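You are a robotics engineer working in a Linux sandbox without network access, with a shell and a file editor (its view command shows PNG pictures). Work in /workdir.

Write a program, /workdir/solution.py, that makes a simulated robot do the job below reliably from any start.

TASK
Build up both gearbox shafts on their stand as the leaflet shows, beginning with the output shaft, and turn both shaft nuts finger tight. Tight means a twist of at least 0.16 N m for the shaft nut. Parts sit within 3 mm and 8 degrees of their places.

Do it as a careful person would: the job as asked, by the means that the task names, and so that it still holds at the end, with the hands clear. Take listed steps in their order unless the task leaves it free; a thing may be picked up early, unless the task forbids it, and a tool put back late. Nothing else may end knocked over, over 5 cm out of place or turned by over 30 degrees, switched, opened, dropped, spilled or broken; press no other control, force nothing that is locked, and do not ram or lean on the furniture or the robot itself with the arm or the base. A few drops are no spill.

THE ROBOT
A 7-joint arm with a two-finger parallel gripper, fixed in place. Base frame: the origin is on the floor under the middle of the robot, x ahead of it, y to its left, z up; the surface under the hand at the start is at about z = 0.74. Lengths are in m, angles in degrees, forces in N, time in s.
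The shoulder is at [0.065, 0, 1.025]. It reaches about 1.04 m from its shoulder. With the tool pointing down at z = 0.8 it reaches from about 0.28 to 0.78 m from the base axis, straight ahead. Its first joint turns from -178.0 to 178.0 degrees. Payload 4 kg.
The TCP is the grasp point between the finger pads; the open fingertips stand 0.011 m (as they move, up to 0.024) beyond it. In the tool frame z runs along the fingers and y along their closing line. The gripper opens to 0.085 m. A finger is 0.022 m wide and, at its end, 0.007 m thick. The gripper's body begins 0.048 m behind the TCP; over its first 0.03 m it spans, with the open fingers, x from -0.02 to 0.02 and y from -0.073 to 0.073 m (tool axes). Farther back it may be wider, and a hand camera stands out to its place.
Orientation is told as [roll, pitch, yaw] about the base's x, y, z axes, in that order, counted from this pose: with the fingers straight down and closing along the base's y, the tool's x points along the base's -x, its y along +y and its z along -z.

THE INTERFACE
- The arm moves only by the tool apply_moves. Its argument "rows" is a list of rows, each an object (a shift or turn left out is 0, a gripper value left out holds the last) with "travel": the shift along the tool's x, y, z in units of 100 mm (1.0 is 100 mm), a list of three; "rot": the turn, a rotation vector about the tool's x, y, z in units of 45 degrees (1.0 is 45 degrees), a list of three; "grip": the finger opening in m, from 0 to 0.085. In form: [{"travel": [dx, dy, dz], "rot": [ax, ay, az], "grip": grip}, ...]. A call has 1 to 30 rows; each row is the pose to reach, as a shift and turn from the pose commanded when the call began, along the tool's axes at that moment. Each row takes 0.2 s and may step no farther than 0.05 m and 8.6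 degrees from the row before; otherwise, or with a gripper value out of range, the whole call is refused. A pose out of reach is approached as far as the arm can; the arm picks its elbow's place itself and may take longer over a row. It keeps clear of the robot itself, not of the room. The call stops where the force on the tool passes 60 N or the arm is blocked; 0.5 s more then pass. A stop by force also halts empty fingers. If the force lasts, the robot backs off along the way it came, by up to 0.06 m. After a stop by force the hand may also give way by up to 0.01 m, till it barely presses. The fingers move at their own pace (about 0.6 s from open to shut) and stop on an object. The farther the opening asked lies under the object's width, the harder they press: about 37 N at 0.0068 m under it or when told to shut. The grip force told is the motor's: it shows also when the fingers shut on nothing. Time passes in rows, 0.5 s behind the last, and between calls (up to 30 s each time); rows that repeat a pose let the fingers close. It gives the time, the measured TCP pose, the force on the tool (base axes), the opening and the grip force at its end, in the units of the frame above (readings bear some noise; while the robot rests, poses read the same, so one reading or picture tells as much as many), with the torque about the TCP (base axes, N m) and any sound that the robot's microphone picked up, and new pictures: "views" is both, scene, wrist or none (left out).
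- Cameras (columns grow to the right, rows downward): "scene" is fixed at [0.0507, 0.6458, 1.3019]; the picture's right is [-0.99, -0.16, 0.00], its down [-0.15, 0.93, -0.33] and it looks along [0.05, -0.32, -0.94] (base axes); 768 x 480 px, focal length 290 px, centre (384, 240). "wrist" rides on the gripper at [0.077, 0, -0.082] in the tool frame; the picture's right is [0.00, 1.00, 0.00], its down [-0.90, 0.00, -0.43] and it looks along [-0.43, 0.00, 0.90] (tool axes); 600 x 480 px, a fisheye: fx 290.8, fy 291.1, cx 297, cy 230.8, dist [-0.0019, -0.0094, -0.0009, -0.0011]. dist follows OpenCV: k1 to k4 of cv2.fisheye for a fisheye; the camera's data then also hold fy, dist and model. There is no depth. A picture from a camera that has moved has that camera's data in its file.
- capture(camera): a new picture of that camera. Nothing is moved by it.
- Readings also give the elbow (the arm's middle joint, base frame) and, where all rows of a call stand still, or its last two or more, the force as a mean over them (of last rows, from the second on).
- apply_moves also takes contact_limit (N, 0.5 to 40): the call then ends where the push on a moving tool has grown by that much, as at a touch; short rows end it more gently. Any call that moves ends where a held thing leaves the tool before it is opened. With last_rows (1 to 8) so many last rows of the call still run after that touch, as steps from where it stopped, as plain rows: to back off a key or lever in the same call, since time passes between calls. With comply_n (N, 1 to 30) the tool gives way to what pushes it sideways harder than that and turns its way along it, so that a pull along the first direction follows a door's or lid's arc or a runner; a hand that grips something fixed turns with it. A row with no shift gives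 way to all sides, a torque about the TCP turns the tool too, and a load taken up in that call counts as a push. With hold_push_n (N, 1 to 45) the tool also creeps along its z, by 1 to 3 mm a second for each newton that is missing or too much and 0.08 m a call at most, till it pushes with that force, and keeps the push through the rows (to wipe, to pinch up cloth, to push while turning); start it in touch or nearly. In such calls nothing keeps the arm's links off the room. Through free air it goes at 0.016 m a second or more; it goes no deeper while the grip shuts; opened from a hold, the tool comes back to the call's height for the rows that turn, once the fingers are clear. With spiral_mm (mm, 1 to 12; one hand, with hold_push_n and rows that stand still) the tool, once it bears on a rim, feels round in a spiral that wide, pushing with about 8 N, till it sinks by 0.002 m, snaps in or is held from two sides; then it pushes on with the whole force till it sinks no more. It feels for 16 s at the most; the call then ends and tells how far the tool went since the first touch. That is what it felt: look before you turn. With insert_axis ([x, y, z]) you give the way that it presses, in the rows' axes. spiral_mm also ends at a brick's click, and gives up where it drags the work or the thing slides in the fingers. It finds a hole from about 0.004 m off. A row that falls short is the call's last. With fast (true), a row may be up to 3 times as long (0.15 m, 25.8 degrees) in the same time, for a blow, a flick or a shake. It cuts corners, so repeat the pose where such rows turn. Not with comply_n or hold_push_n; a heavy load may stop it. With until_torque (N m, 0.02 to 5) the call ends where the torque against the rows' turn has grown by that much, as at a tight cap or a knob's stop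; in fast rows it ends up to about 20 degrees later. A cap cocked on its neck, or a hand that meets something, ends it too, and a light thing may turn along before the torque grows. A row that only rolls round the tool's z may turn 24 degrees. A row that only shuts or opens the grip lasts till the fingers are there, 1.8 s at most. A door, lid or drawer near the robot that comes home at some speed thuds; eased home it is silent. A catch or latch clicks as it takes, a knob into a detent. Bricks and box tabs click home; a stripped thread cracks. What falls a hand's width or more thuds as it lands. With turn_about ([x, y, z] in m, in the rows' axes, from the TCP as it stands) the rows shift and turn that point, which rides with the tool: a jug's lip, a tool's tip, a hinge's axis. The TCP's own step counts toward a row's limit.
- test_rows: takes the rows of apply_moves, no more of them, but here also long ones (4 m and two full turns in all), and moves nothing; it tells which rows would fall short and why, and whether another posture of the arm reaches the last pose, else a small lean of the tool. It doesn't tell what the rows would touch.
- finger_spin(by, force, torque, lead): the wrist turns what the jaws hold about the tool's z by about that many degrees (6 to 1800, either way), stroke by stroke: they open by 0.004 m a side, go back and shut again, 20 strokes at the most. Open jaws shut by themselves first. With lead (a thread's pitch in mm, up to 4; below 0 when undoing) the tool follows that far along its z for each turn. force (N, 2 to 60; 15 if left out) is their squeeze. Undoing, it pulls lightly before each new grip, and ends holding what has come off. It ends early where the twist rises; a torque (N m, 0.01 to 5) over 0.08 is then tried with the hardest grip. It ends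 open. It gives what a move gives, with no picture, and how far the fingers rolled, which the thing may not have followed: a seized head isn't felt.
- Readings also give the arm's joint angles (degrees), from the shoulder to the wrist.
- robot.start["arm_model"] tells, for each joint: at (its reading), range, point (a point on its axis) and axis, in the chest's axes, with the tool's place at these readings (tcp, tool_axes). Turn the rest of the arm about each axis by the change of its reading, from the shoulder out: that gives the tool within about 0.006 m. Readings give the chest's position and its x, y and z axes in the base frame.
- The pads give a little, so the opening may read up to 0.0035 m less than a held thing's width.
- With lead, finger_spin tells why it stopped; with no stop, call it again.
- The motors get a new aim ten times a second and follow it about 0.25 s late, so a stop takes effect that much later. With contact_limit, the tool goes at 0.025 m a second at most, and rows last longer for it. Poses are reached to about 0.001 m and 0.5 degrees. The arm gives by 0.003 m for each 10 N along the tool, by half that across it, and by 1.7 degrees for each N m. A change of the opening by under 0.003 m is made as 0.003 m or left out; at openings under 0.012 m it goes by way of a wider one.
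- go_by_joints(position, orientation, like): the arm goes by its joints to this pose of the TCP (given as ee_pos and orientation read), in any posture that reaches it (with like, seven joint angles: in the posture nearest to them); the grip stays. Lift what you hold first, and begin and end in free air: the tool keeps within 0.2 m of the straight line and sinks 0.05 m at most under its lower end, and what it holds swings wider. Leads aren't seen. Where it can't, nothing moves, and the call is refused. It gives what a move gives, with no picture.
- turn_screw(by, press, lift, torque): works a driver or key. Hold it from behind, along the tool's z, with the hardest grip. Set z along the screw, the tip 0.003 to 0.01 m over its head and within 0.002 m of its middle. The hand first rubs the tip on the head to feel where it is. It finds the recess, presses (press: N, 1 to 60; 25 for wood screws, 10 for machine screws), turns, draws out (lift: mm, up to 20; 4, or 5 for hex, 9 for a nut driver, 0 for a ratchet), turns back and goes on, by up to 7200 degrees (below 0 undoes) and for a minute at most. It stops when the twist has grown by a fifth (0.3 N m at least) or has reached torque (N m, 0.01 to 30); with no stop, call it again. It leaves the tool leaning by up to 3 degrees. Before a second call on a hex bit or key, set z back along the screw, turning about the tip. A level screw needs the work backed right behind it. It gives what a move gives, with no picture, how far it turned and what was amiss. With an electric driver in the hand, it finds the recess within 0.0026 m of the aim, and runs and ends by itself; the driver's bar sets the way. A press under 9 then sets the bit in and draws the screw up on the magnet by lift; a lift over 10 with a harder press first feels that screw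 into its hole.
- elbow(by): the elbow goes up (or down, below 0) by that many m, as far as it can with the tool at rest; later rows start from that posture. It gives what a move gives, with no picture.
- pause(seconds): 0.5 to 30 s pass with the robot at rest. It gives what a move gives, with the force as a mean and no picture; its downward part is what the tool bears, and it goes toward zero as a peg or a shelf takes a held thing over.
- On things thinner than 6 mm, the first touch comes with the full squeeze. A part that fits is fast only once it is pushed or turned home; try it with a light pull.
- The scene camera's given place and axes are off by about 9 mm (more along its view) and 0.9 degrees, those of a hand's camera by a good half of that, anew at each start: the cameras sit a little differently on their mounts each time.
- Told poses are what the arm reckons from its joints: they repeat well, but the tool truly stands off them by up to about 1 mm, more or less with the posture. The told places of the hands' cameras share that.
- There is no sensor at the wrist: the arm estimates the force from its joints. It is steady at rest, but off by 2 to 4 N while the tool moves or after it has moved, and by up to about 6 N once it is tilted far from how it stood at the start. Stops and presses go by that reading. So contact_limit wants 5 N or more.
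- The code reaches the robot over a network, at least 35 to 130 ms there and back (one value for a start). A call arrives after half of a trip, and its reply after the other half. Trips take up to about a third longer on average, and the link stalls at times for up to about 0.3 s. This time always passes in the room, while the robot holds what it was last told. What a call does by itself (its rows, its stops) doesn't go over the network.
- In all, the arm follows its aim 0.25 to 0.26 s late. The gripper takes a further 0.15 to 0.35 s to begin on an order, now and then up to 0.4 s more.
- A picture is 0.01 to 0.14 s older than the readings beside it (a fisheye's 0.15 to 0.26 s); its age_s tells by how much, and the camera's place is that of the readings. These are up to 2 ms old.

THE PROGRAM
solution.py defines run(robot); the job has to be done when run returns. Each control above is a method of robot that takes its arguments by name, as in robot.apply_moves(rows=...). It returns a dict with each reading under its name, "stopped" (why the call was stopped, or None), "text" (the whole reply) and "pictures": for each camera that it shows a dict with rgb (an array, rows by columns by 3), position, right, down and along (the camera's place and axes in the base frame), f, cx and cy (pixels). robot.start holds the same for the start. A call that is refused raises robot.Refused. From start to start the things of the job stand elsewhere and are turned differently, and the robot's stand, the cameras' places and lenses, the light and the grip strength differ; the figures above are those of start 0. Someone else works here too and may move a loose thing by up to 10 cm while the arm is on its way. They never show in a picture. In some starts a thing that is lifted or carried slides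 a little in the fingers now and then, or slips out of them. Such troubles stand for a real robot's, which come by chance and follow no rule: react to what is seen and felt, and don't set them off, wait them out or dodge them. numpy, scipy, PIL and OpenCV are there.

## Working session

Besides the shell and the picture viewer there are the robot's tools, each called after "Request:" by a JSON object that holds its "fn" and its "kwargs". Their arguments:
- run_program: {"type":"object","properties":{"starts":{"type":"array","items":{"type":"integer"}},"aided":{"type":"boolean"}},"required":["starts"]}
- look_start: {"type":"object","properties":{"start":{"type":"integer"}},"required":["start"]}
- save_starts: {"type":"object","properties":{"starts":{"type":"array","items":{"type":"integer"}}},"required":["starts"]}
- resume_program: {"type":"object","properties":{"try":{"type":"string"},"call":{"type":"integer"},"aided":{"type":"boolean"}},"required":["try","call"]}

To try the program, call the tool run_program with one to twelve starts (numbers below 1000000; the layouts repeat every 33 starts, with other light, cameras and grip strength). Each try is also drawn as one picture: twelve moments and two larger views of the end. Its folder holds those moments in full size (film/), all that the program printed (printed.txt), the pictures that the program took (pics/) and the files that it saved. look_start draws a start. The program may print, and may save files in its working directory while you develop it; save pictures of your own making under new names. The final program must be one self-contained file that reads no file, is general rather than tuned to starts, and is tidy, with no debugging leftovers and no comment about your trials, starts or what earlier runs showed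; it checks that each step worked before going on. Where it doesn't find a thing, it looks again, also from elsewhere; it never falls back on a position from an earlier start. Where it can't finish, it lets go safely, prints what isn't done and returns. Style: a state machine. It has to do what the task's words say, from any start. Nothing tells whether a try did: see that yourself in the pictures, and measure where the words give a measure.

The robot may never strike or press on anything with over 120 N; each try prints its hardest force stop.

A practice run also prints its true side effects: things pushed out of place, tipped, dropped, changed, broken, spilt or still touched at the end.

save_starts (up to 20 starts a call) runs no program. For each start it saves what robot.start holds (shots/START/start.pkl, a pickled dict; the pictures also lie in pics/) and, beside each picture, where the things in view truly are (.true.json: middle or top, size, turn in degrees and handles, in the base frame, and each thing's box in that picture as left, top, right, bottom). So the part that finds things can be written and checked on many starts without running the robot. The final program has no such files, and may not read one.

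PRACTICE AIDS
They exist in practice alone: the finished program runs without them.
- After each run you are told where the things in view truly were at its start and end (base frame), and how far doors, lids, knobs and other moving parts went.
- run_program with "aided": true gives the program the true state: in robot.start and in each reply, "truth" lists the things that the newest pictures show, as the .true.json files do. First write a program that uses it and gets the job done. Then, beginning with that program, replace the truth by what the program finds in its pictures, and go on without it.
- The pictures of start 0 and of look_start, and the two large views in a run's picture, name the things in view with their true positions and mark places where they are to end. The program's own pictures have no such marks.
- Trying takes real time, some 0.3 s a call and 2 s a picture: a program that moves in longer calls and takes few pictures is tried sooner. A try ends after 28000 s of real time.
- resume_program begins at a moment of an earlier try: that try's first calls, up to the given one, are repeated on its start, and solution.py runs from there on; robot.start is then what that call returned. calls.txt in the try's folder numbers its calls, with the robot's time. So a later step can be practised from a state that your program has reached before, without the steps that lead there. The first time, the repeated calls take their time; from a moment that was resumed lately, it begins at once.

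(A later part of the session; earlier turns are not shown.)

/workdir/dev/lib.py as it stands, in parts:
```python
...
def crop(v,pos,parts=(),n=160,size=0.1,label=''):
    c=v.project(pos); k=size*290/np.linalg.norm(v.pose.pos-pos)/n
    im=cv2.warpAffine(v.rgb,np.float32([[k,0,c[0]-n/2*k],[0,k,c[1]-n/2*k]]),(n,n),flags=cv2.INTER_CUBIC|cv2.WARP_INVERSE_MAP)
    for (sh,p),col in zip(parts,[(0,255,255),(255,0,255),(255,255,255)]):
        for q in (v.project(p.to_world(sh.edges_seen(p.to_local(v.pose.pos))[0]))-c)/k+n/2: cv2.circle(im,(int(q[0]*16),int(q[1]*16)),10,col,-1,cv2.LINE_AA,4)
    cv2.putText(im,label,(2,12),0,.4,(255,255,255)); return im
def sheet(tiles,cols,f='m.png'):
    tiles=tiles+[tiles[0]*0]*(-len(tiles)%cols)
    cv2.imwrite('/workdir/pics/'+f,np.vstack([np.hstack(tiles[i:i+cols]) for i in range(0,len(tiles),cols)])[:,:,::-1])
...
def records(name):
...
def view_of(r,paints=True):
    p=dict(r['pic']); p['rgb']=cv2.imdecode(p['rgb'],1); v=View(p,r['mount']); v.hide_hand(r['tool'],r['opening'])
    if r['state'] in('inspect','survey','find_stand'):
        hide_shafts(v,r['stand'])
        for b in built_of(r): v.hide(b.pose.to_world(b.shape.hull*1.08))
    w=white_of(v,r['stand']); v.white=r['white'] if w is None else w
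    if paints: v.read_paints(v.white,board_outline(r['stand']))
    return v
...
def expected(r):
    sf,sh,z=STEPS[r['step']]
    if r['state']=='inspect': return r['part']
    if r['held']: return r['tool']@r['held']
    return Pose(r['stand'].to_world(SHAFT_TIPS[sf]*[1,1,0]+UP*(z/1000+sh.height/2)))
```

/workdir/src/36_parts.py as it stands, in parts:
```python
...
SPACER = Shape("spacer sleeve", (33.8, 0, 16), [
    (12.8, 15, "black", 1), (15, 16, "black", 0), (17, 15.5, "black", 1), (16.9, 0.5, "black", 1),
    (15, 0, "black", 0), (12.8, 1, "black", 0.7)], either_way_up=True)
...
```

```bash
cd /workdir && cat dev/logger.py dev/lib.py dev/topple.py dev/sum.py; tail -60 data/runs/016_start31.log | cut -c1-200
```

```text
# ======== development logger (not part of the final program)
import pickle, time, traceback
_L = open('log.txt', 'w'); _P = open('views.pkl', 'wb'); _J = {}
np.set_printoptions(suppress=True, linewidth=200, precision=4)
def log(*a):
    print(*a, file=_L, flush=True)
class _Spy:
    def __init__(s, r): s._r = r
    def __getattr__(s, n):
        f = getattr(s._r, n)
        if n in ('start', 'Refused'): return f
        def g(**k):
            d = inject(s._r, n, k) if 'inject' in globals() else f(**k)
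            if n == 'capture': _J['pic'] = d
            elif d.get('stopped') or 'out of reach' in d['text'] or n in ('finger_spin', 'go_by_joints') or 'hold_push_n' in k or 'heard' in d:
                extra = {x: d[x] for x in d if x not in ('text','pictures','truth','time_s','ee_pos','orientation','contact_force','moment','grip_width','grip_force','joint angles','elbow','chest position','chest axes','stopped','mean force','stops so far') and 'allow' not in x and not x.startswith('row')}
                log('   *', _J.get('state'), n, ','.join(x for x in k if x not in ('rows', 'position', 'orientation', 'like', 'by', 'lead')), 't', d['time_s'], 'z', d['ee_pos'][2], 'F', d['contact_force'], 'w', d['grip_width'], (d['stopped'] or '').replace('the held thing left the tool; the commanded pose is now the measured one', 'SLIP').replace('the force on the tool changed by as much as', 'changed by')[:60], extra or '', d['joint angles'] if 'blocked' in (d['stopped'] or '') or 'out of reach' in d['text'] else '')
            return d
        return g
def _near(name, pos):
    T = [t for t in _J.get('pic', {}).get('truth', []) if t['name'] == name]
    return min(T, key=lambda t: np.linalg.norm(t['centre'] - pos)) if T else None
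def _wrap(name):
    f = getattr(Job, name)
    def g(self):
        _J['state'] = name; _J['msg'] = ''; _J['job'] = self; t = time.process_time(); step = self.step; shape = self.shape
        nxt = f(self); msg = _J['msg']
        if name == 'inspect' and self.grasp and nxt.__name__ == 'pick':
            tool, op, h = self.grasp; p = self.part
            msg = '%s tilt %.0f s%.1f c%.2f e%.2f skew %.0f lean %.0f roll %.0f grip %.1f' % (p.pose.pos, tilt_of(p.pose), p.score, p.colours, p.edges, angle_between(h.axis, -UP), angle_between(tool.axis, -UP), roll_of(tool), grip_length(shape, h) * 1e3)
        if name == 'pick': msg = 'dw %.1f' % ((self.arm.opening - shape.width) * 1e3)
        if name == 'recover': msg = 'at %s' % self.scene.stand.to_local(self.arm.pose.pos)
        if name in ('find_stand', 'survey') and self.scene: msg = 'missing %d' % (18 - len(self.scene.loose) - self.step)
        log('%2d %-10s %-6s t%.0f j3 %.0f' % (step, name, shape.name[:6], self.arm.reply['time_s'], self.arm.joints[2]), msg, '->', nxt and nxt.__name__)
        return nxt
    g.__name__ = name; setattr(Job, name, g)
for _n in ('find_stand', 'survey', 'inspect', 'pick', 'carry', 'aim', 'thread', 'release', 'check_seat', 'tighten', 'recover', 'set_down', 'drag'):
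    if hasattr(Job, _n): _wrap(_n)
_fh = fit_held_part
def fit_held_part(shape, expected, tool, view, **k):
    p = _fh(shape, expected, tool, view, **k); h, held = tool.inverse() @ p.pose, tool.inverse() @ expected; T = _near(shape.name, p.pose.pos)
    _J['msg'] = 'moved %.1f %.0f fit %s c%.2f e%.2f' % (p.pose.gap_to(expected)[0] * 1e3, p.pose.gap_to(expected)[1], ((h.pos - held.pos) * 1e3).round(1), p.colours, p.edges)
    if T: _J['msg'] += ' true %s tilt %s' % (((tool.to_local(T['centre']) - held.pos) * 1e3).round(1), T['tilt'])
    return p
_ft = find_threaded_part
def find_threaded_part(shape, lowest, *a, **k):
    p = _ft(shape, lowest, *a, **k); T = _near(shape.name, lowest.pos)
    _J['msg'] += ' off %s tilt %.0f c%.2f e%.2f' % (((p.pose.pos - lowest.pos) * 1e3).round(1), tilt_of(p.pose), p.colours, p.edges) if p else ' UNSEEN'
    if T: _J['msg'] += ' true %s %s' % (((T['centre'] - lowest.pos) * 1e3).round(1), T['tilt'])
    return p
_picture = Job.picture
def _pic(self):
    v = _picture(self); d = _J['pic']; p = dict(d['pictures']['wrist']); p['rgb'] = cv2.imencode('.jpg', np.asarray(p['rgb'], np.uint8), [cv2.IMWRITE_JPEG_QUALITY, 98, cv2.IMWRITE_JPEG_SAMPLING_FACTOR, cv2.IMWRITE_JPEG_SAMPLING_FACTOR_444])[1]
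    P = lambda x: x and (x.pos, x.rot); _J['tool'] = self.arm.pose
    pickle.dump(dict(pic=p, truth=d.get('truth'), state=_J.get('state'), step=self.step, tool=P(self.arm.pose), opening=self.arm.opening, mount=P(self.mount), held=P(self.held), t=self.arm.reply['time_s'],
                     stand=self.scene and P(self.scene.stand), part=self.part and P(self.part.pose), white=self.white,
                     loose=self.scene and [(c.shape.name, *P(c.pose), c.score) for c in self.scene.loose]), _P); _P.flush()
    return v
Job.picture = _pic
_run = run
def run(robot):
    cv2.setNumThreads(1)
    try: _run(_Spy(robot))
    except Exception:
        log(traceback.format_exc()); print(traceback.format_exc()[-400:])
    log('cpu', time.process_time())
import os; os.environ["OMP_NUM_THREADS"]=os.environ["OPENBLAS_NUM_THREADS"]="1"
import glob,sys,pickle,json,time,os
for f in sorted(glob.glob('/workdir/src/*.py')): exec(compile(open(f).read(),f,'exec'))
np.set_printoptions(suppress=True,linewidth=200,precision=4)
def start_of(s): return pickle.load(open(f'/workdir/shots/{s}/start.pkl','rb'))
def start_views(s):
    d=start_of(s); t0=Pose(d['ee_pos'],Rotation.from_euler('xyz',d['orientation'],degrees=True).as_matrix()@TOOL_DOWN)
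    w=View(d['pictures']['wrist']); w.hide_hand(t0,.085)
    return [View(d['pictures']['scene']),w],w.told.inverse()@t0
def survey_views(s):
    sv,c2t=start_views(s)
    V=[View(p) for p in pickle.load(open(f'/workdir/data/survey_{s}.pkl','rb'))]
    for v in V: v.hide_hand(v.told@c2t,0.085)
    return sv,V
SURVEYS=[0,1,4,6,9,13,17,21,30,31]
def load(s):
    C=pickle.load(open('/workdir/data/calib.pkl','rb'))[s]; _,V=survey_views(s)
    for v in V: v.pose=v.told@Pose(*C[2:])
    st=Pose(*C[:2])
    for v in V: hide_shafts(v,st); v.white=white_of(v,st); v.read_paints(v.white,board_outline(st))
    return st,V
def truth(s,st):
    out=[]
    for t in json.load(open(f'/workdir/shots/{s%33}/pics/000_scene.true.json'))['things']:
        u,v,_=st.to_local(t['centre']); v+=.03
        d=np.array([np.sign(u),0,0]) if abs(u)-.419>abs(v)-.159 else np.array([0,np.sign(v),0])
        out.append((t['name'],Pose(t['centre'],turn(np.cross(UP,st.rot@d),t['tilt'])),t['tilt']))
    return out
def crop(v,pos,parts=(),n=160,size=0.1,label=''):
    c=v.project(pos); k=size*290/np.linalg.norm(v.pose.pos-pos)/n
    im=cv2.warpAffine(v.rgb,np.float32([[k,0,c[0]-n/2*k],[0,k,c[1]-n/2*k]]),(n,n),flags=cv2.INTER_CUBIC|cv2.WARP_INVERSE_MAP)
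    for (sh,p),col in zip(parts,[(0,255,255),(255,0,255),(255,255,255)]):
        for q in (v.project(p.to_world(sh.edges_seen(p.to_local(v.pose.pos))[0]))-c)/k+n/2: cv2.circle(im,(int(q[0]*16),int(q[1]*16)),10,col,-1,cv2.LINE_AA,4)
    cv2.putText(im,label,(2,12),0,.4,(255,255,255)); return im
def sheet(tiles,cols,f='m.png'):
    tiles=tiles+[tiles[0]*0]*(-len(tiles)%cols)
    cv2.imwrite('/workdir/pics/'+f,np.vstack([np.hstack(tiles[i:i+cols]) for i in range(0,len(tiles),cols)])[:,:,::-1])
SH={s.name:s for s in SHAPES}
short=lambda n:{'ball':'brg','needle':'bush','shaft':'nut','synchro':'hub'}.get(n.split()[0],n.split()[0])
def records(name):
    f=open(name if '/' in name else f'/workdir/data/runs/{name}.pkl','rb'); out=[]
    while True:
        try: r=pickle.load(f)
        except (EOFError,pickle.UnpicklingError): break
        for k in ('tool','mount','held','stand','part'): r[k]=r[k] and Pose(*r[k])
        r['run']=os.path.basename(name).replace('.pkl','').replace('start',''); out.append(r)
    cal=[r for r in out if r['state']!='find_stand']
    for r in out:
        if cal and r['state']=='find_stand': r['mount']=cal[0]['mount']; r['stand']=cal[0]['stand']
    return out
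RUNS=lambda pat='*':sorted(glob.glob(f'/workdir/data/runs/{pat}.pkl'))
def built_of(r):
    return [Part(sh,Pose(r['stand'].to_world(SHAFT_TIPS[sf]*[1,1,0]+UP*(z/1000+sh.height/2)))) for sf,sh,z in STEPS[:r['step']]]
def view_of(r,paints=True):
    p=dict(r['pic']); p['rgb']=cv2.imdecode(p['rgb'],1); v=View(p,r['mount']); v.hide_hand(r['tool'],r['opening'])
    if r['state'] in('inspect','survey','find_stand'):
        hide_shafts(v,r['stand'])
        for b in built_of(r): v.hide(b.pose.to_world(b.shape.hull*1.08))
    w=white_of(v,r['stand']); v.white=r['white'] if w is None else w
    if paints: v.read_paints(v.white,board_outline(r['stand']))
    return v
def true_of(r,pos,name=None):
    T=[t for t in r['truth'] or [] if t['name']==(name or STEPS[r['step']][1].name) and np.linalg.norm(t['centre']-pos)<.02]
    return min(T,key=lambda t:np.linalg.norm(t['centre']-pos)) if T else None
def expected(r):
    sf,sh,z=STEPS[r['step']]
    if r['state']=='inspect': return r['part']
    if r['held']: return r['tool']@r['held']
    return Pose(r['stand'].to_world(SHAFT_TIPS[sf]*[1,1,0]+UP*(z/1000+sh.height/2)))


# ======== practice only: lays each part on its side (gears: also upside down) before its step, to try out the recovery
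_rng = None; _done = set(); _pick = Job.pick
def _topple(self):
    global _rng
    if self.step in _done or self.shape in (BAULK_RING, BUSH): return _pick(self)
    _rng = _rng or np.random.default_rng(int(abs(self.scene.stand.pos[0]) * 1e7)); _done.add(self.step); sc = self.scene; shape = self.shape
    flip = shape in DOG_TEETH_SIDES and _rng.random() < 0.6
    global SKEWS
    keep = SKEWS; SKEWS = (52, 60, 75) if flip else (45, 52, 60, 75); G = list(itertools.islice(sc.grasps(self.part), 20))
    if not G: SKEWS = (35, 45); G = list(itertools.islice(sc.grasps(self.part), 20))
    SKEWS = keep
    if not G: return _pick(self)
    self.grasp = max(G, key=lambda g: round(angle_between(g[2].axis, -UP))) if flip else G[0]
    nxt = _pick(self)
    if not self.holding(): return nxt
    held = self.held
    leans = sorted((TOOL_DOWN @ turn([0, 1, 0], lean) for lean in range(-80, 81, 2)), key=lambda rot: (rot @ held.axis)[2] if flip else abs((rot @ held.axis)[2]))[:20 if flip else 6]
    spots = [s for s in _rng.permutation(sc.stand.to_world(grid(np.linspace(-0.36, 0.36, 25), np.linspace(-0.12, 0.08, 6), 0)).reshape(-1, 3))
             if min(sc.off_plate(s), *[np.linalg.norm(p.pose.pos - s) - p.shape.radius for p in sc.loose], 1) > shape.radius + (.03 if flip else .01)][:25]
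    for lean, spot, roll in itertools.product(leans, spots, _rng.permutation(np.arange(-150, 151, 30))):
        rot = tool_pose(spot, -UP, roll).rot @ TOOL_DOWN @ lean
        tool = resting(shape, spot, rot @ held.rot, BOARD_Z + 0.001) @ held.inverse()
        way = [tool, tool.shifted(UP * 0.04), backed_off(tool, BACK_OFF)]
        if all(map(in_reach, way)) and sc.hand_room(way, release_opening(shape)) > 0.001 and self.go(way[1]):
            self.arm.move(tool, step=0.005, contact_limit=8); log('   * toppled', shape.name, flip, sc.stand.to_local(spot), round(tilt_of(tool @ held)))
            self.let_go(release_opening(shape)); self.arm.move(backed_off(self.arm.pose, BACK_OFF), step=0.01)
            return self.survey
        if not self.holding(): break
    return nxt
Job.pick = _topple
# keeps the logs and views of a run number and prints only what was out of the ordinary
import sys,glob,re,shutil,os
usual={('find_stand','choose'),('inspect','pick'),('pick','carry'),('carry','aim'),('aim','thread'),('thread','release'),('release','check_seat'),('check_seat','next_step'),('check_seat','tighten'),('tighten','next_step'),('carry','carry'),('carry','recover'),('recover','survey'),('survey','choose'),('recover','check_seat')}
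for d in sorted(glob.glob(f'/workdir/runs/{sys.argv[1]}*')):
    n=os.path.basename(d)
    for a,b in (('views.pkl','pkl'),('log.txt','log')):
        if os.path.exists(f'{d}/{a}'): shutil.copy(f'{d}/{a}',f'/workdir/data/runs/{n}.{b}')
    L=open(f'/workdir/data/runs/{n}.log').read().splitlines(); out=[]; j=0; t=0; prev=''
    for l in L:
        m=re.match(r'\s*(\d+) (\w+) .* t(\d+) j3 (\S+) (.*)-> (\w+)',l); show=True
        if m:
            j=max(j,abs(int(m[4]))); t=m[3]; e=re.search(r' e(0\.\d+)',l); mv=re.search(r'moved (\S+) (\S+)',l); dw=re.search(r'dw (\S+)',l)
            show=(m[2],m[6]) not in usual and not (m[6]=='survey' and m[2]=='check_seat' and prev=='recover') or 'UNSEEN' in l and m[6]!='survey' or m[2]=='inspect' and re.search(r'tilt (1\d\d|[4-9]\d) ',l) and 'needle' not in l or e and float(e[1])<.4 or mv and (float(mv[1])>2.5 or float(mv[2])>4) or dw and not (-2.6<float(dw[1])<1 or float(dw[1])<-8) or re.search('missing [1-9]',l); prev=m[2]
        elif 'finger_spin' in l and ('torque asked' in l or 'stopped' not in l and 'twist' not in l) and 'heard' not in l or l.startswith('cpu') or 'find_stand go_by' in l: show=False
        elif 'thread apply_moves contact_limit' in l and 'changed by' in l and 'heard' not in l and not sys.argv[2:]: show=False
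        elif 'held thing left' in l or 'SLIP' in l or re.match(r".* w [\d.]+ +\{'heard': '(thud,? ?)+'\} *$",l): show=False
        if show: out.append(re.sub(r' j3 \S+','',re.sub(r' +',' ',l)).replace('stopped in ','').replace('apply_moves','').replace('the force on the tool changed by as much as was asked','touch')[:190])
    print('==',n,'t',t,'j3',j,'drops',sum(' recover ' in l and '*' not in l for l in L),'surveys',sum(' survey ' in l and '*' not in l for l in L),'touches',sum('thread apply_moves contact_limit' in l for l in L),L[-1][:8]); print('\n'.join(out[:int(os.environ.get('N',16))]),end='\n' if out else '')
   * release apply_moves  t 1518.3 z 0.8907 F [-2.2, 5.5, 2.9] w 0.0499  {'heard': 'thud'} 
14 release    spacer t1520 j3 15  -> check_seat
14 check_seat spacer t1526 j3 32  UNSEEN true [  1.1   0.7 -34. ] 0 off [-0.9 -1.5 -1.1] tilt 11 c0.63 e0.69 true [  1.1   0.7 -34. ] 0 -> pick
14 pick       spacer t1539 j3 -15 dw 17.7 -> check_seat
14 check_seat spacer t1545 j3 8  UNSEEN true [  1.1   0.7 -34. ] 0 off [ 0.2 -0.1 -2.6] tilt 0 c0.38 e0.39 true [  1.1   0.7 -34. ] 0 -> next_step
15 inspect    blue r t1552 j3 11 [ 0.6148 -0.2764  0.7614] tilt 0 s37.9 c2.28 e0.62 skew 0 lean 0 roll 1 grip 16.2 -> pick
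   * toppled blue ringed pinion False [ 0.27 -0.12  0.  ] 91
15 pick       blue r t1572 j3 -18 dw 13.9 -> survey
15 survey     blue r t1594 j3 -40 missing 2 -> choose
15 survey     blue r t1628 j3 -44 missing 0 -> choose
15 inspect    blue r t1640 j3 -52 [ 0.5431 -0.1491  0.7812] tilt 90 s10.8 c2.59 e0.33 skew 60 lean 30 roll 90 grip 18.0 -> pick
15 pick       blue r t1650 j3 -66 dw -0.6 -> carry
15 carry      blue r t1655 j3 -22  -> aim
15 aim        blue r t1656 j3 -22 moved 0.0 0 fit [-0. -0. -0.] c0.56 e0.13 true [-1.3  0.9  0.6] tilt 0 -> thread
15 thread     blue r t1659 j3 -22  -> release
15 release    blue r t1662 j3 -23  -> check_seat
15 check_seat blue r t1669 j3 -35  UNSEEN true [  1.1  -0.3 -16.2] 0 off [  0.3   0.  -11.1] tilt 1 c2.05 e0.46 true [  1.1  -0.3 -16.2] 0 -> pick
15 pick       blue r t1678 j3 -21 dw -0.1 -> carry
15 carry      blue r t1679 j3 -21  -> aim
15 aim        blue r t1680 j3 -21 moved 5.7 0 fit [-0.   0.5  5.7] c1.88 e0.65 true [1.1 0.1 5.9] tilt 1 -> carry
15 carry      blue r t1681 j3 -21  -> aim
15 aim        blue r t1682 j3 -21 moved 0.4 0 fit [ 0.1 -0.4  0.1] c1.58 e0.65 true [ 1.5 -1.2  0.2] tilt 0 -> thread
15 thread     blue r t1686 j3 -20  -> release
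15 release    blue r t1689 j3 -20  -> check_seat
15 check_seat blue r t1696 j3 -4  UNSEEN true [  1.1  -0.3 -16.2] 0 off [ -0.1  -0.3 -12. ] tilt 0 c1.91 e0.43 true [  1.1  -0.3 -16.2] 0 -> pick
15 pick       blue r t1705 j3 -20 dw -0.1 -> carry
15 carry      blue r t1706 j3 -20  -> aim
15 aim        blue r t1707 j3 -20 moved 3.7 0 fit [-0.3  0.3  3.7] c1.88 e0.63 true [ 0.4 -0.   3.8] tilt 1 -> thread
15 thread     blue r t1711 j3 -20  -> release
15 release    blue r t1714 j3 -21  -> check_seat
15 check_seat blue r t1720 j3 -5  UNSEEN true [  1.1   0.7 -16.2] 0 off [  0.1  -0.1 -11.4] tilt 0 c1.80 e0.43 true [  1.1   0.7 -16.2] 0 -> pick
15 pick       blue r t1729 j3 -20 dw -0.1 -> carry
15 carry      blue r t1729 j3 -20  -> set_down
15 set_down   blue r t1738 j3 -13  -> find_stand
   * find_stand go_by_joints  t 1747.0 z 1.0798 F [-0.3, -1.3, 0.4] w 0.0851   
15 find_stand blue r t1779 j3 -7 missing 1 -> choose
15 inspect    blue r t1793 j3 19 [ 0.551  -0.2061  0.7612] tilt 0 s38.9 c2.40 e0.61 skew 0 lean 0 roll -2 grip 16.2 -> pick
15 pick       blue r t1803 j3 1 dw -0.1 -> carry
15 carry      blue r t1807 j3 -4  -> aim
15 aim        blue r t1808 j3 -5 moved 0.3 0 fit [0.2 0.2 0.1] c1.74 e0.64 true [ 1.9 -0.4  0.1] tilt 0 -> thread
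15 thread     blue r t1812 j3 -5  -> release
15 release    blue r t1815 j3 -5  -> check_seat
15 check_seat blue r t1821 j3 11  UNSEEN true [  1.4  -0.4 -16.2] 0 off [  0.3  -0.1 -11. ] tilt 1 c1.52 e0.42 true [  1.4  -0.4 -16.2] 0 -> pick
15 pick       blue r t1830 j3 -4 dw -0.6 -> carry
15 carry      blue r t1831 j3 -5  -> aim
15 aim        blue r t1832 j3 -5 moved 5.0 0 fit [-1.6  0.2  4.7] c1.87 e0.64 true [ 0.3 -0.5  4.8] tilt 1 -> carry
15 carry      blue r t1833 j3 -4  -> aim
15 aim        blue r t1834 j3 -4 moved 0.2 0 fit [0.2 0.1 0.1] c1.89 e0.64 true [ 2.3 -0.1 -0.3] tilt 1 -> thread
15 thread     blue r t1838 j3 -5  -> release
15 release    blue r t1841 j3 -5  -> check_seat
15 check_seat blue r t1848 j3 12  UNSEEN true [  1.4   0.6 -16.2] 0 off [  0.3  -0.1 -11.2] tilt 1 c1.54 e0.41 true [  1.4   0.6 -16.2] 0 -> pick
15 pick       blue r t1859 j3 -5 dw -1.7 -> carry
15 carry      blue r t1859 j3 -5  -> set_down
   * set_down apply_moves contact_limit t 1865.8 z 0.7791 F [0.2, 0.3, -1.6] w 0.0573 stopped in row 9: changed by was asked; the commanded pose n {'stopped in row 9': "the force on the tool changed b
15 set_down   blue r t1869 j3 -13  -> find_stand
   * find_stand go_by_joints  t 1876.2 z 1.1047 F [-0.1, 1.4, -0.7] w 0.0851   
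   * find_stand go_by_joints  t 1881.7 z 1.0795 F [1.1, 1.3, -0.7] w 0.0851   
15 find_stand blue r t1916 j3 -9 missing 1 -> choose
15 inspect    blue r t1931 j3 -28 [0.5008 0.3606 0.7612] tilt 0 s46.9 c2.80 e0.63 skew 0 lean 0 roll -4 grip 16.2 -> pick
cpu 198.418762488
```

```bash
cd /workdir && grep -n "^14\|\* " data/runs/016_start31.log | sed -n '/^[0-9]*:14/,$p' | head -24 | cut -c1-220; for s in 30 32 33 35; do echo == $s; tail -8 data/runs/016_start$s.log | cut -c1-200; done
```

```text
157:14 inspect    spacer t1346 j3 0 [ 0.4703 -0.2903  0.7565] tilt 39 s15.9 c2.78 e0.61 skew 8 lean 31 roll 41 grip 14.4 -> pick
158:   * toppled spacer sleeve False [-0.12 -0.12  0.  ] 90
159:14 pick       spacer t1364 j3 50 dw 14.3 -> survey
160:14 survey     spacer t1384 j3 13 missing 1 -> choose
161:14 inspect    spacer t1396 j3 17 [0.4992 0.237  0.769 ] tilt 90 s7.2 c2.38 e0.48 skew 60 lean 30 roll -61 grip 16.0 -> pick
162:14 pick       spacer t1405 j3 40 dw -0.2 -> carry
163:14 carry      spacer t1410 j3 1  -> aim
164:14 aim        spacer t1411 j3 1 moved 7.4 0 fit [ 5.1 -0.  -5.4] c2.32 e0.84 true [ 0.4 -0.6  1.7] tilt 1 -> carry
165:14 carry      spacer t1412 j3 0  -> aim
166:14 aim        spacer t1413 j3 0 moved 0.0 0 fit [ 0. -0. -0.] c2.37 e0.82 true [-5.  -0.1  6.5] tilt 1 -> thread
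167:   * thread apply_moves contact_limit t 1415.6 z 0.9178 F [1.9, 1.8, -1.2] w 0.0331 stopped in row 5: changed by was asked; the commanded pose n {'stopped in row 5': "the force on the tool changed by as much as was a
168:   * thread apply_moves hold_push_n,spiral_mm,insert_axis t 1424.5 z 0.8976 F [1.0, 1.1, 0.3] w 0.0331 stopped in row 5: it sank and bears again, or is held from t {'the tool went since the first touch': [0.0012, -0.
169:   * thread apply_moves contact_limit t 1425.6 z 0.8976 F [1.0, 1.7, -0.5] w 0.0331 stopped in row 3: changed by was asked; the commanded pose n {'stopped in row 3': "the force on the tool changed by as much as was a
170:   * thread apply_moves hold_push_n,spiral_mm,insert_axis t 1434.5 z 0.8974 F [0.5, 1.7, -1.0] w 0.0329 stopped in row 5: it sank and bears again, or is held from t {'the tool went since the first touch': [-0.0002, 0
171:14 thread     spacer t1434 j3 -0  -> release
172:14 release    spacer t1437 j3 -1  -> check_seat
173:14 check_seat spacer t1440 j3 22  off [ 0.2  0.  63.5] tilt 0 c0.77 e0.42 true [  1.1   0.7 -34. ] 0 -> pick
174:14 pick       spacer t1451 j3 5 dw 18.2 -> check_seat
175:14 check_seat spacer t1457 j3 21  UNSEEN true [  1.1   0.7 -34. ] 0 off [ 0.5 -1.6 -0.7] tilt 11 c0.47 e0.69 true [  1.1   0.7 -34. ] 0 -> pick
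176:14 pick       spacer t1466 j3 19 dw 3.5 -> carry
177:14 carry      spacer t1468 j3 15  -> aim
178:14 aim        spacer t1469 j3 15 moved 10.3 47 fit [-6.7  0.  -7.8] c2.42 e0.27 true [-12.4   1.4 -46.1] tilt 23 -> thread
179:   * thread apply_moves contact_limit t 1471.8 z 0.9203 F [0.8, 0.9, 0.2] w 0.034 stopped in row 6: changed by was asked; the commanded pose n {'stopped in row 6': "the force on the tool changed by as much as was ask
180:   * thread apply_moves hold_push_n,spiral_mm,insert_axis t 1487.8 z 0.9101 F [1.1, 1.8, 0.6] w 0.034 stopped in row 5: it sank and bears again, or is held from t {'the tool went since the first touch': [-0.0005, 0.0
== 30
   * survey apply_moves  t 573.4 z 0.8319 F [0.8, 2.6, 0.3] w 0.0848  {'out of reach, approached as far as the arm can': "row 1 (row 1: the arm would meet the robot's body; short by 0.039 m and 0.0 de
   * survey apply_moves  t 574.1 z 0.8319 F [0.7, 2.7, 0.3] w 0.0848  {'out of reach, approached as far as the arm can': "row 1 (row 1: the arm would meet the robot's body; short by 0.018 m and 0.0 de
   * survey apply_moves contact_limit t 574.9 z 0.8319 F [0.8, 2.6, 0.2] w 0.0848  {'out of reach, approached as far as the arm can': "row 1 (row 1: the arm would meet the robot's body; short by 0.008
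 4 survey     synchr t575 j3 46 missing 2 -> choose
   * survey apply_moves  t 575.7 z 0.8319 F [0.8, 2.7, 0.2] w 0.0848  {'out of reach, approached as far as the arm can': "row 1 (row 1: the arm would meet the robot's body; short by 0.018 m and 0.0 de
   * survey apply_moves  t 576.5 z 0.8319 F [0.8, 2.7, 0.3] w 0.0848  {'out of reach, approached as far as the arm can': "row 1 (row 1: the arm would meet the robot's body; short by 0.018 m and 0.0 de
   * survey apply_moves contact_limit t 577.3 z 0.8319 F [0.8, 2.7, 0.3] w 0.0848  {'out of reach, approached as far as the arm can': "row 1 (row 1: the arm would meet the robot's body; short by 0.008
cpu 77.069595276
== 32
17 aim        shaft  t2479 j3 -28 moved 0.7 0 fit [-0.5  0.2 -0.5] c1.82 e0.56 -> thread
17 thread     shaft  t2482 j3 -28  -> release
17 release    shaft  t2484 j3 -28  -> check_seat
17 check_seat shaft  t2489 j3 -4  off [-0.1 -0.1  5.8] tilt 0 c2.46 e0.63 -> tighten
   * tighten finger_spin torque t 2560.5 z 0.9196 F [0.0, -1.0, -1.6] w 0.0452  {'fingers rolled': 920.0, 'strokes': 6} 
   * tighten finger_spin torque t 2615.4 z 0.9174 F [0.4, -2.7, -3.7] w 0.0452 the twist at the wrist rose to the torque asked for {'fingers rolled': 502.0, 'strokes': 5} 
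17 tighten    shaft  t2620 j3 25  off [-0.   0.   0.1] tilt 0 c2.58 e0.53 -> next_step
cpu 330.191692676
== 33
17 aim        shaft  t1963 j3 -63 moved 0.4 0 fit [-0.2  0.2 -0.2] c1.80 e0.55 -> thread
17 thread     shaft  t1966 j3 -62  -> release
17 release    shaft  t1968 j3 -63  -> check_seat
17 check_seat shaft  t1972 j3 -36  off [-0.2  0.   6.1] tilt 0 c2.52 e0.61 -> tighten
   * tighten finger_spin torque t 2044.1 z 0.9203 F [1.2, -1.4, -0.2] w 0.0456  {'fingers rolled': 920.0, 'strokes': 6} 
   * tighten finger_spin torque t 2099.5 z 0.9171 F [1.0, 0.0, 1.5] w 0.0456 the twist at the wrist rose to the torque asked for {'fingers rolled': 501.0, 'strokes': 5} 
17 tighten    shaft  t2104 j3 28  off [-0.5  0.   0.6] tilt 1 c2.75 e0.51 -> next_step
cpu 206.38547138
== 35
17 aim        shaft  t1970 j3 -67 moved 0.4 0 fit [-0.2  0.3 -0.2] c1.57 e0.46 -> thread
17 thread     shaft  t1972 j3 -66  -> release
17 release    shaft  t1975 j3 -68  -> check_seat
17 check_seat shaft  t1979 j3 -39  off [-0.2  0.1  6.7] tilt 0 c2.42 e0.60 -> tighten
   * tighten finger_spin torque t 2050.0 z 0.9231 F [1.7, 0.9, -2.5] w 0.0451  {'fingers rolled': 900.0, 'strokes': 6} 
   * tighten finger_spin torque t 2106.1 z 0.9215 F [0.4, 0.2, -4.0] w 0.0451 the twist at the wrist rose to the torque asked for {'fingers rolled': 502.0, 'strokes': 5} 
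17 tighten    shaft  t2110 j3 19  off [-0.2  0.1  0.6] tilt 1 c1.72 e0.52 -> next_step
cpu 201.159564364
```

```bash
cd /workdir && cat > dev/f1.py <<'E'
exec(open('dev/lib.py').read())
R=[r for r in records('016_start31') if r['step']==14 and r['state'] in('aim','check_seat')]
T=[]
for r in R:
    v=view_of(r); e=expected(r)
    T.append(crop(v,e.pos,[],n=260,size=.14,label=r['state']+' %.0f'%r['t']))
for r in R:
    v=view_of(r); e=expected(r)
    T.append(crop(v,e.pos,[(SPACER,e)],n=260,size=.14,label=r['state']+' %.0f'%r['t']))
sheet(T,len(R))
E
python dev/f1.py; cat dev/c3.py dev/c2.py
```

```text
# seat benchmark: the seated part, and the next one (which is absent)
exec(open('/workdir/dev/lib.py').read())
from multiprocessing import Pool
cv2.setNumThreads(1); PLAIN=-9
def one(f):
    R=records(f); out=[]
    for i,r in enumerate(R):
        if r['state'] in('check_seat','tighten') and (i+1==len(R) or R[i+1]['step']>r['step']) and not (r['run']=='011_21' and r['step']>=14):
            v=view_of(r)
            for k in (r['step'],r['step']+1):
                if k>r['step'] and STEPS[k-1][1] is NUT: continue
                sf,sh,z=STEPS[k]; pl=Pose(r['stand'].to_world(SHAFT_TIPS[sf]*[1,1,0]+UP*(z/1000+sh.height/2)))
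                p=find_threaded_part(sh,pl,BOARD_Z+SHAFT_TIPS[sf][2]+sh.height/2,[v],False)
                out.append((r['run'],k,k==r['step'],(p.pose.pos-pl.pos)[2]*1e3,tilt_of(p.pose),p.edges,p.colours,crop(v,pl.pos,[(p.shape,p.pose)],n=300,size=sh.radius*2+.04,label='%s %d'%(r['run'],k))))
    return out
if __name__=='__main__':
    O=sum(Pool(2).map(one,RUNS(sys.argv[1] if sys.argv[1:] else '*')),[]); tiles=[]
    for k in range(18):
        P=[o for o in O if o[1]==k and o[2]]; A=np.array([o[3:7] for o in P]); B=np.array([o[3:7] for o in O if o[1]==k and not o[2]] or [[0]*4])
        print('%2d %-6s dz %5.1f..%4.1f tilt<%.1f e %.2f..%.2f c %5.2f..%.2f | absent dz %5.1f..%5.1f e<%.2f c<%.2f'%(k,short(STEPS[k][1].name),A[:,0].min(),A[:,0].max(),A[:,1].max(),A[:,2].min(),A[:,2].max(),A[:,3].min(),A[:,3].max(),B[:,0].min(),B[:,0].max(),B[:,2].max(),B[:,3].max()))
        tiles.append(max(P,key=lambda o:abs(o[3]))[7])
    sheet(tiles,6)
# in-hand benchmark
exec(open('/workdir/dev/lib.py').read())
from multiprocessing import Pool
cv2.setNumThreads(1)
def err(sh,tool,held,p):
    h=tool.inverse()@p.pose; a=h.axis*(np.sign(h.axis@held.axis) if sh.either_way_up else 1)
    return np.array([*((h.pos-held.pos)*1e3),np.degrees(np.arctan2(np.cross(held.axis,a)[1],held.axis@a)),p.edges,p.colours])
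def one(f):
    R=records(f); out=[]; rng=np.random.default_rng(0)
    for i,r in enumerate(R):
        if r['state']=='aim' and R[i-1]['state']=='inspect':
            sh=STEPS[r['step']][1]; v=view_of(r); tool,held=r['tool'],r['held']
            p=fit_held_part(sh,tool@held,tool,v,1.2); e=err(sh,tool,held,p); h=tool.inverse()@p.pose; bad=[]
            for k in range(N):
                q=fit_held_part(sh,tool@Pose(h.pos+[rng.uniform(-.008,.008),0,rng.uniform(-.012,.004)],turn([0,1,0],rng.uniform(-40,40))@h.rot),tool,v,1.2); d=err(sh,tool,h,q)
                if np.linalg.norm(d[:3])>2 or abs(d[3])>4: bad.append(d.round(1))
            out.append((r['run'],r['step'],short(sh.name),tilt_of(r['part']),e,bad,crop(v,p.pose.pos,[(sh,p.pose)],n=300,size=sh.radius*2+.03,label='%s %d'%(r['run'],r['step']))))
    return out
N=int(sys.argv[2]) if sys.argv[2:] else 3
if __name__=='__main__':
    O=sum(Pool(2).map(one,RUNS(sys.argv[1] if sys.argv[1:] else '*')),[]); tiles=[]
    for o in O:
        if o[5] or np.linalg.norm(o[4][:3])>2.5 or abs(o[4][3])>4 or o[4][4]<.3: print('%s %2d %-6s tilt %.0f'%o[:4],o[4].round(2),*o[5]); tiles.append(o[6])
    for n in sorted({o[2] for o in O}):
        A=np.array([o[4] for o in O if o[2]==n and o[3]<1]); print('%-7s'%n,len(A),'med',np.median(A,0).round(2),'sd',(1.5*np.median(abs(A-np.median(A,0)),0)).round(2),'min',A.min(0)[4:].round(2))
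    if tiles: sheet(tiles[:15],5)
```

View /workdir/pics/m.png

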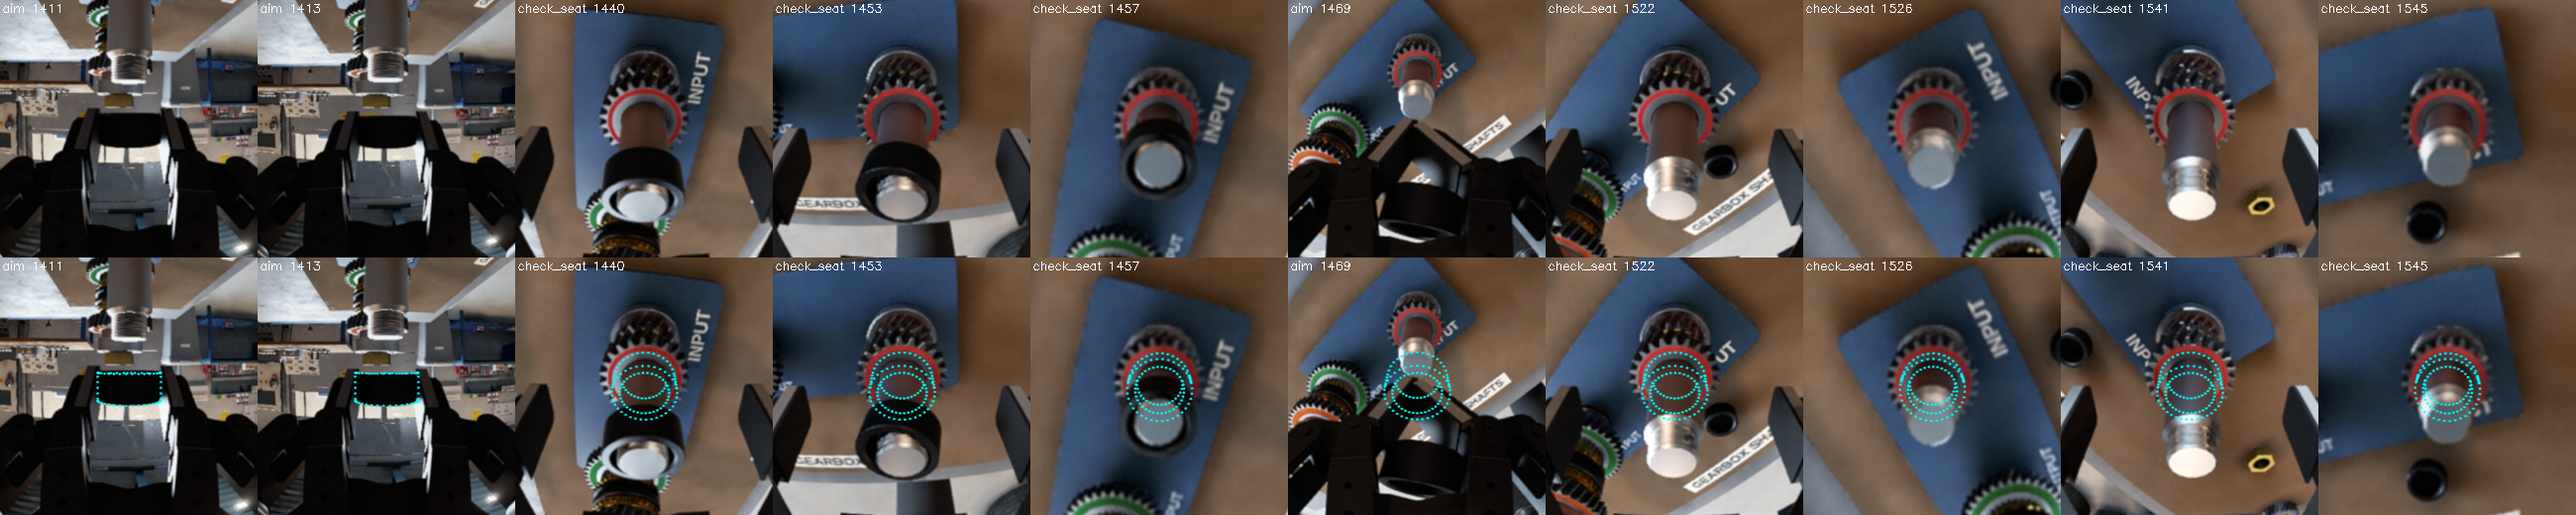

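```bash
cd /workdir && ls data/runs/*.pkl | wc -l && ls data/runs/*.pkl | sed 's/.*\///; s/_start.*//' | sort | uniq -c | tr '\n' ' ' && grep -h "UNSEEN" data/runs/01[0-6]*.log | grep -v "blue r t1[6-8]" | sed 's/true \[[^]]*\] [0-9]*//g' | tr -s ' ' | cut -c1-170 | head -70
```

```text
36
      4 011      12 012      10 013       4 015       6 016  2 check_seat green t258 j3 -38 UNSEEN UNSEEN UNSEEN -> survey
 4 check_seat synchr t444 j3 -55 UNSEEN UNSEEN UNSEEN -> survey
10 check_seat ball b t1127 j3 -17 UNSEEN UNSEEN UNSEEN -> survey
16 check_seat ball b t1633 j3 -65 UNSEEN UNSEEN UNSEEN -> survey
 0 check_seat ball b t97 j3 -40 UNSEEN UNSEEN UNSEEN -> survey
 4 check_seat synchr t486 j3 -60 UNSEEN UNSEEN UNSEEN -> survey
 5 check_seat baulk t599 j3 -21 UNSEEN UNSEEN UNSEEN -> survey
 7 check_seat orange t781 j3 -44 UNSEEN UNSEEN UNSEEN -> survey
 1 check_seat needle t243 j3 -19 UNSEEN off [ 3.7 -1.8 1.9] tilt 11 c-2.99 e0.59 -> pick
 1 check_seat needle t272 j3 -24 UNSEEN off [2.5 1.6 9.1] tilt 7 c-2.57 e0.55 -> pick
 1 check_seat needle t303 j3 -47 UNSEEN UNSEEN UNSEEN -> survey
 1 check_seat needle t467 j3 -25 UNSEEN off [-2.6 -2.2 17.3] tilt 6 c-0.10 e0.53 -> pick
 1 check_seat needle t510 j3 -25 UNSEEN off [ -7.3 -0.2 105.4] tilt 10 c1.23 e0.62 -> pick
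 1 check_seat needle t543 j3 -21 UNSEEN off [ -7.6 -1. 105.1] tilt 8 c1.52 e0.67 -> pick
 1 check_seat needle t580 j3 -22 UNSEEN off [-4. -2.5 13.7] tilt 8 c-0.05 e0.52 -> pick
 1 check_seat needle t192 j3 -32 UNSEEN UNSEEN UNSEEN -> survey
 2 check_seat green t306 j3 -25 UNSEEN UNSEEN UNSEEN -> survey
11 check_seat yellow t1290 j3 -40 UNSEEN UNSEEN UNSEEN -> survey
 1 check_seat needle t176 j3 -10 UNSEEN off [ 1.1 2.3 104.5] tilt 9 c1.40 e0.59 -> pick
11 check_seat yellow t1114 j3 -40 UNSEEN UNSEEN UNSEEN -> survey
 0 check_seat ball b t185 j3 -37 UNSEEN UNSEEN UNSEEN -> survey
 3 check_seat baulk t466 j3 -60 UNSEEN UNSEEN UNSEEN -> survey
 9 check_seat shaft t1149 j3 -68 UNSEEN UNSEEN UNSEEN -> survey
11 check_seat yellow t1404 j3 -15 UNSEEN UNSEEN UNSEEN -> survey
16 check_seat ball b t1877 j3 -18 UNSEEN off [0. 2.7 7.2] tilt 10 c1.49 e0.62 -> pick
 4 check_seat synchr t439 j3 -54 UNSEEN UNSEEN UNSEEN -> survey
 7 check_seat orange t716 j3 -40 UNSEEN UNSEEN UNSEEN -> survey
 8 check_seat ball b t818 j3 -45 UNSEEN UNSEEN UNSEEN -> survey
 1 check_seat needle t181 j3 -9 UNSEEN off [ 5.1 -0.9 9.2] tilt 7 c-2.59 e0.57 -> pick
 1 check_seat needle t209 j3 -10 UNSEEN off [3. 1.9 6.7] tilt 8 c-2.56 e0.56 -> pick
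 1 check_seat needle t241 j3 -38 UNSEEN UNSEEN UNSEEN -> survey
 9 check_seat shaft t913 j3 -56 UNSEEN UNSEEN UNSEEN -> survey
12 check_seat spacer t1299 j3 -52 UNSEEN UNSEEN UNSEEN -> survey
13 check_seat red ri t1402 j3 -51 UNSEEN UNSEEN UNSEEN -> survey
17 check_seat shaft t1735 j3 -61 UNSEEN UNSEEN UNSEEN -> survey
 1 check_seat needle t177 j3 -14 UNSEEN off [ 2.4 -3.4 -1.4] tilt 11 c-2.97 e0.59 -> pick
 1 check_seat needle t204 j3 -24 UNSEEN off [3.8 1.7 4.6] tilt 10 c-2.86 e0.55 -> pick
 1 check_seat needle t244 j3 11 UNSEEN UNSEEN UNSEEN -> survey
 1 check_seat needle t347 j3 -5 UNSEEN off [ 0.1 0.2 21.5] tilt 0 c0.47 e0.48 -> pick
 1 check_seat needle t384 j3 10 UNSEEN off [0.5 4.3 0.8] tilt 9 c0.16 e0.49 -> pick
 1 check_seat needle t414 j3 20 UNSEEN off [ 3.9 5.1 114.1] tilt 16 c2.13 e0.47 -> pick
 1 check_seat needle t509 j3 17 UNSEEN off [-0.3 -0. 22. ] tilt 1 c0.24 e0.43 -> pick
 4 check_seat synchr t413 j3 -23 UNSEEN off [-1. 2.4 66.8] tilt 10 c1.61 e0.66 -> pick
 0 check_seat ball b t193 j3 -42 UNSEEN UNSEEN UNSEEN -> survey
14 check_seat spacer t1457 j3 21 UNSEEN off [ 0.5 -1.6 -0.7] tilt 11 c0.47 e0.69 -> pick
14 check_seat spacer t1526 j3 32 UNSEEN off [-0.9 -1.5 -1.1] tilt 11 c0.63 e0.69 -> pick
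14 check_seat spacer t1545 j3 8 UNSEEN off [ 0.2 -0.1 -2.6] tilt 0 c0.38 e0.39 -> next_step
```

```bash
cd /workdir && time python dev/c3.py '01[12]*' | cut -c1-150
```

```text
 0 brg    dz  -0.4.. 0.9 tilt<0.4 e 0.55..0.62 c  1.83..2.28 | absent dz   0.0..  0.0 e<0.00 c<0.00
 1 bush   dz  -1.2.. 1.1 tilt<1.7 e 0.51..0.63 c  1.13..1.85 | absent dz  -2.2.. -0.4 e<0.36 c<-1.45
 2 green  dz  -1.0.. 0.8 tilt<0.9 e 0.39..0.55 c  1.87..2.39 | absent dz   0.4..114.0 e<0.18 c<1.28
 3 baulk  dz  -1.0.. 1.6 tilt<0.9 e 0.51..0.60 c  1.83..2.20 | absent dz  -0.1.. 39.4 e<0.31 c<-1.41
 4 hub    dz  -0.2.. 0.8 tilt<0.4 e 0.58..0.69 c  2.27..2.66 | absent dz  49.8.. 73.5 e<0.26 c<0.22
 5 baulk  dz  -1.0.. 0.5 tilt<0.7 e 0.49..0.62 c  1.80..2.52 | absent dz  -0.8.. 63.1 e<0.31 c<-1.34
 6 bush   dz  -0.3.. 0.8 tilt<0.9 e 0.45..0.61 c  1.57..2.76 | absent dz  12.5.. 52.7 e<0.42 c<-1.28
 7 orange dz  -1.4.. 0.4 tilt<1.1 e 0.55..0.65 c  1.93..2.36 | absent dz  -0.6.. 42.1 e<0.17 c<-1.15
 8 brg    dz  -0.2.. 0.7 tilt<0.4 e 0.53..0.60 c  1.28..2.06 | absent dz  -1.7.. 27.6 e<0.17 c<0.68
 9 nut    dz  -0.6.. 1.6 tilt<0.6 e 0.48..0.62 c  2.36..2.82 | absent dz  -2.6..  1.3 e<0.34 c<-2.02
10 brg    dz  -0.5.. 0.8 tilt<0.6 e 0.52..0.63 c  1.40..2.24 | absent dz   0.0..  0.0 e<0.00 c<0.00
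11 yellow dz  -0.2.. 0.8 tilt<0.4 e 0.55..0.64 c  1.81..2.19 | absent dz   6.4.. 82.0 e<0.16 c<0.85
12 spacer dz   0.2.. 1.7 tilt<0.6 e 0.52..0.67 c  1.87..2.83 | absent dz  -2.0.. 31.9 e<0.32 c<0.42
13 red    dz  -0.2.. 0.7 tilt<0.5 e 0.60..0.68 c  2.05..2.96 | absent dz  47.5.. 69.0 e<0.16 c<0.38
14 spacer dz  -0.5.. 1.2 tilt<0.5 e 0.45..0.64 c -0.12..0.56 | absent dz  -3.1.. -1.2 e<0.36 c<0.88
15 blue   dz  -0.1.. 0.6 tilt<0.5 e 0.56..0.65 c  1.88..2.77 | absent dz  13.8.. 43.4 e<0.11 c<0.16
16 brg    dz  -0.2.. 0.6 tilt<0.4 e 0.54..0.63 c  2.30..2.96 | absent dz  -1.7.. 19.0 e<0.16 c<0.35
17 nut    dz  -0.3.. 1.2 tilt<0.9 e 0.49..0.63 c  1.99..2.96 | absent dz  -2.5..  3.1 e<0.35 c<-1.87
real	0m38.399s
user	1m10.742s
sys	0m4.185s
```

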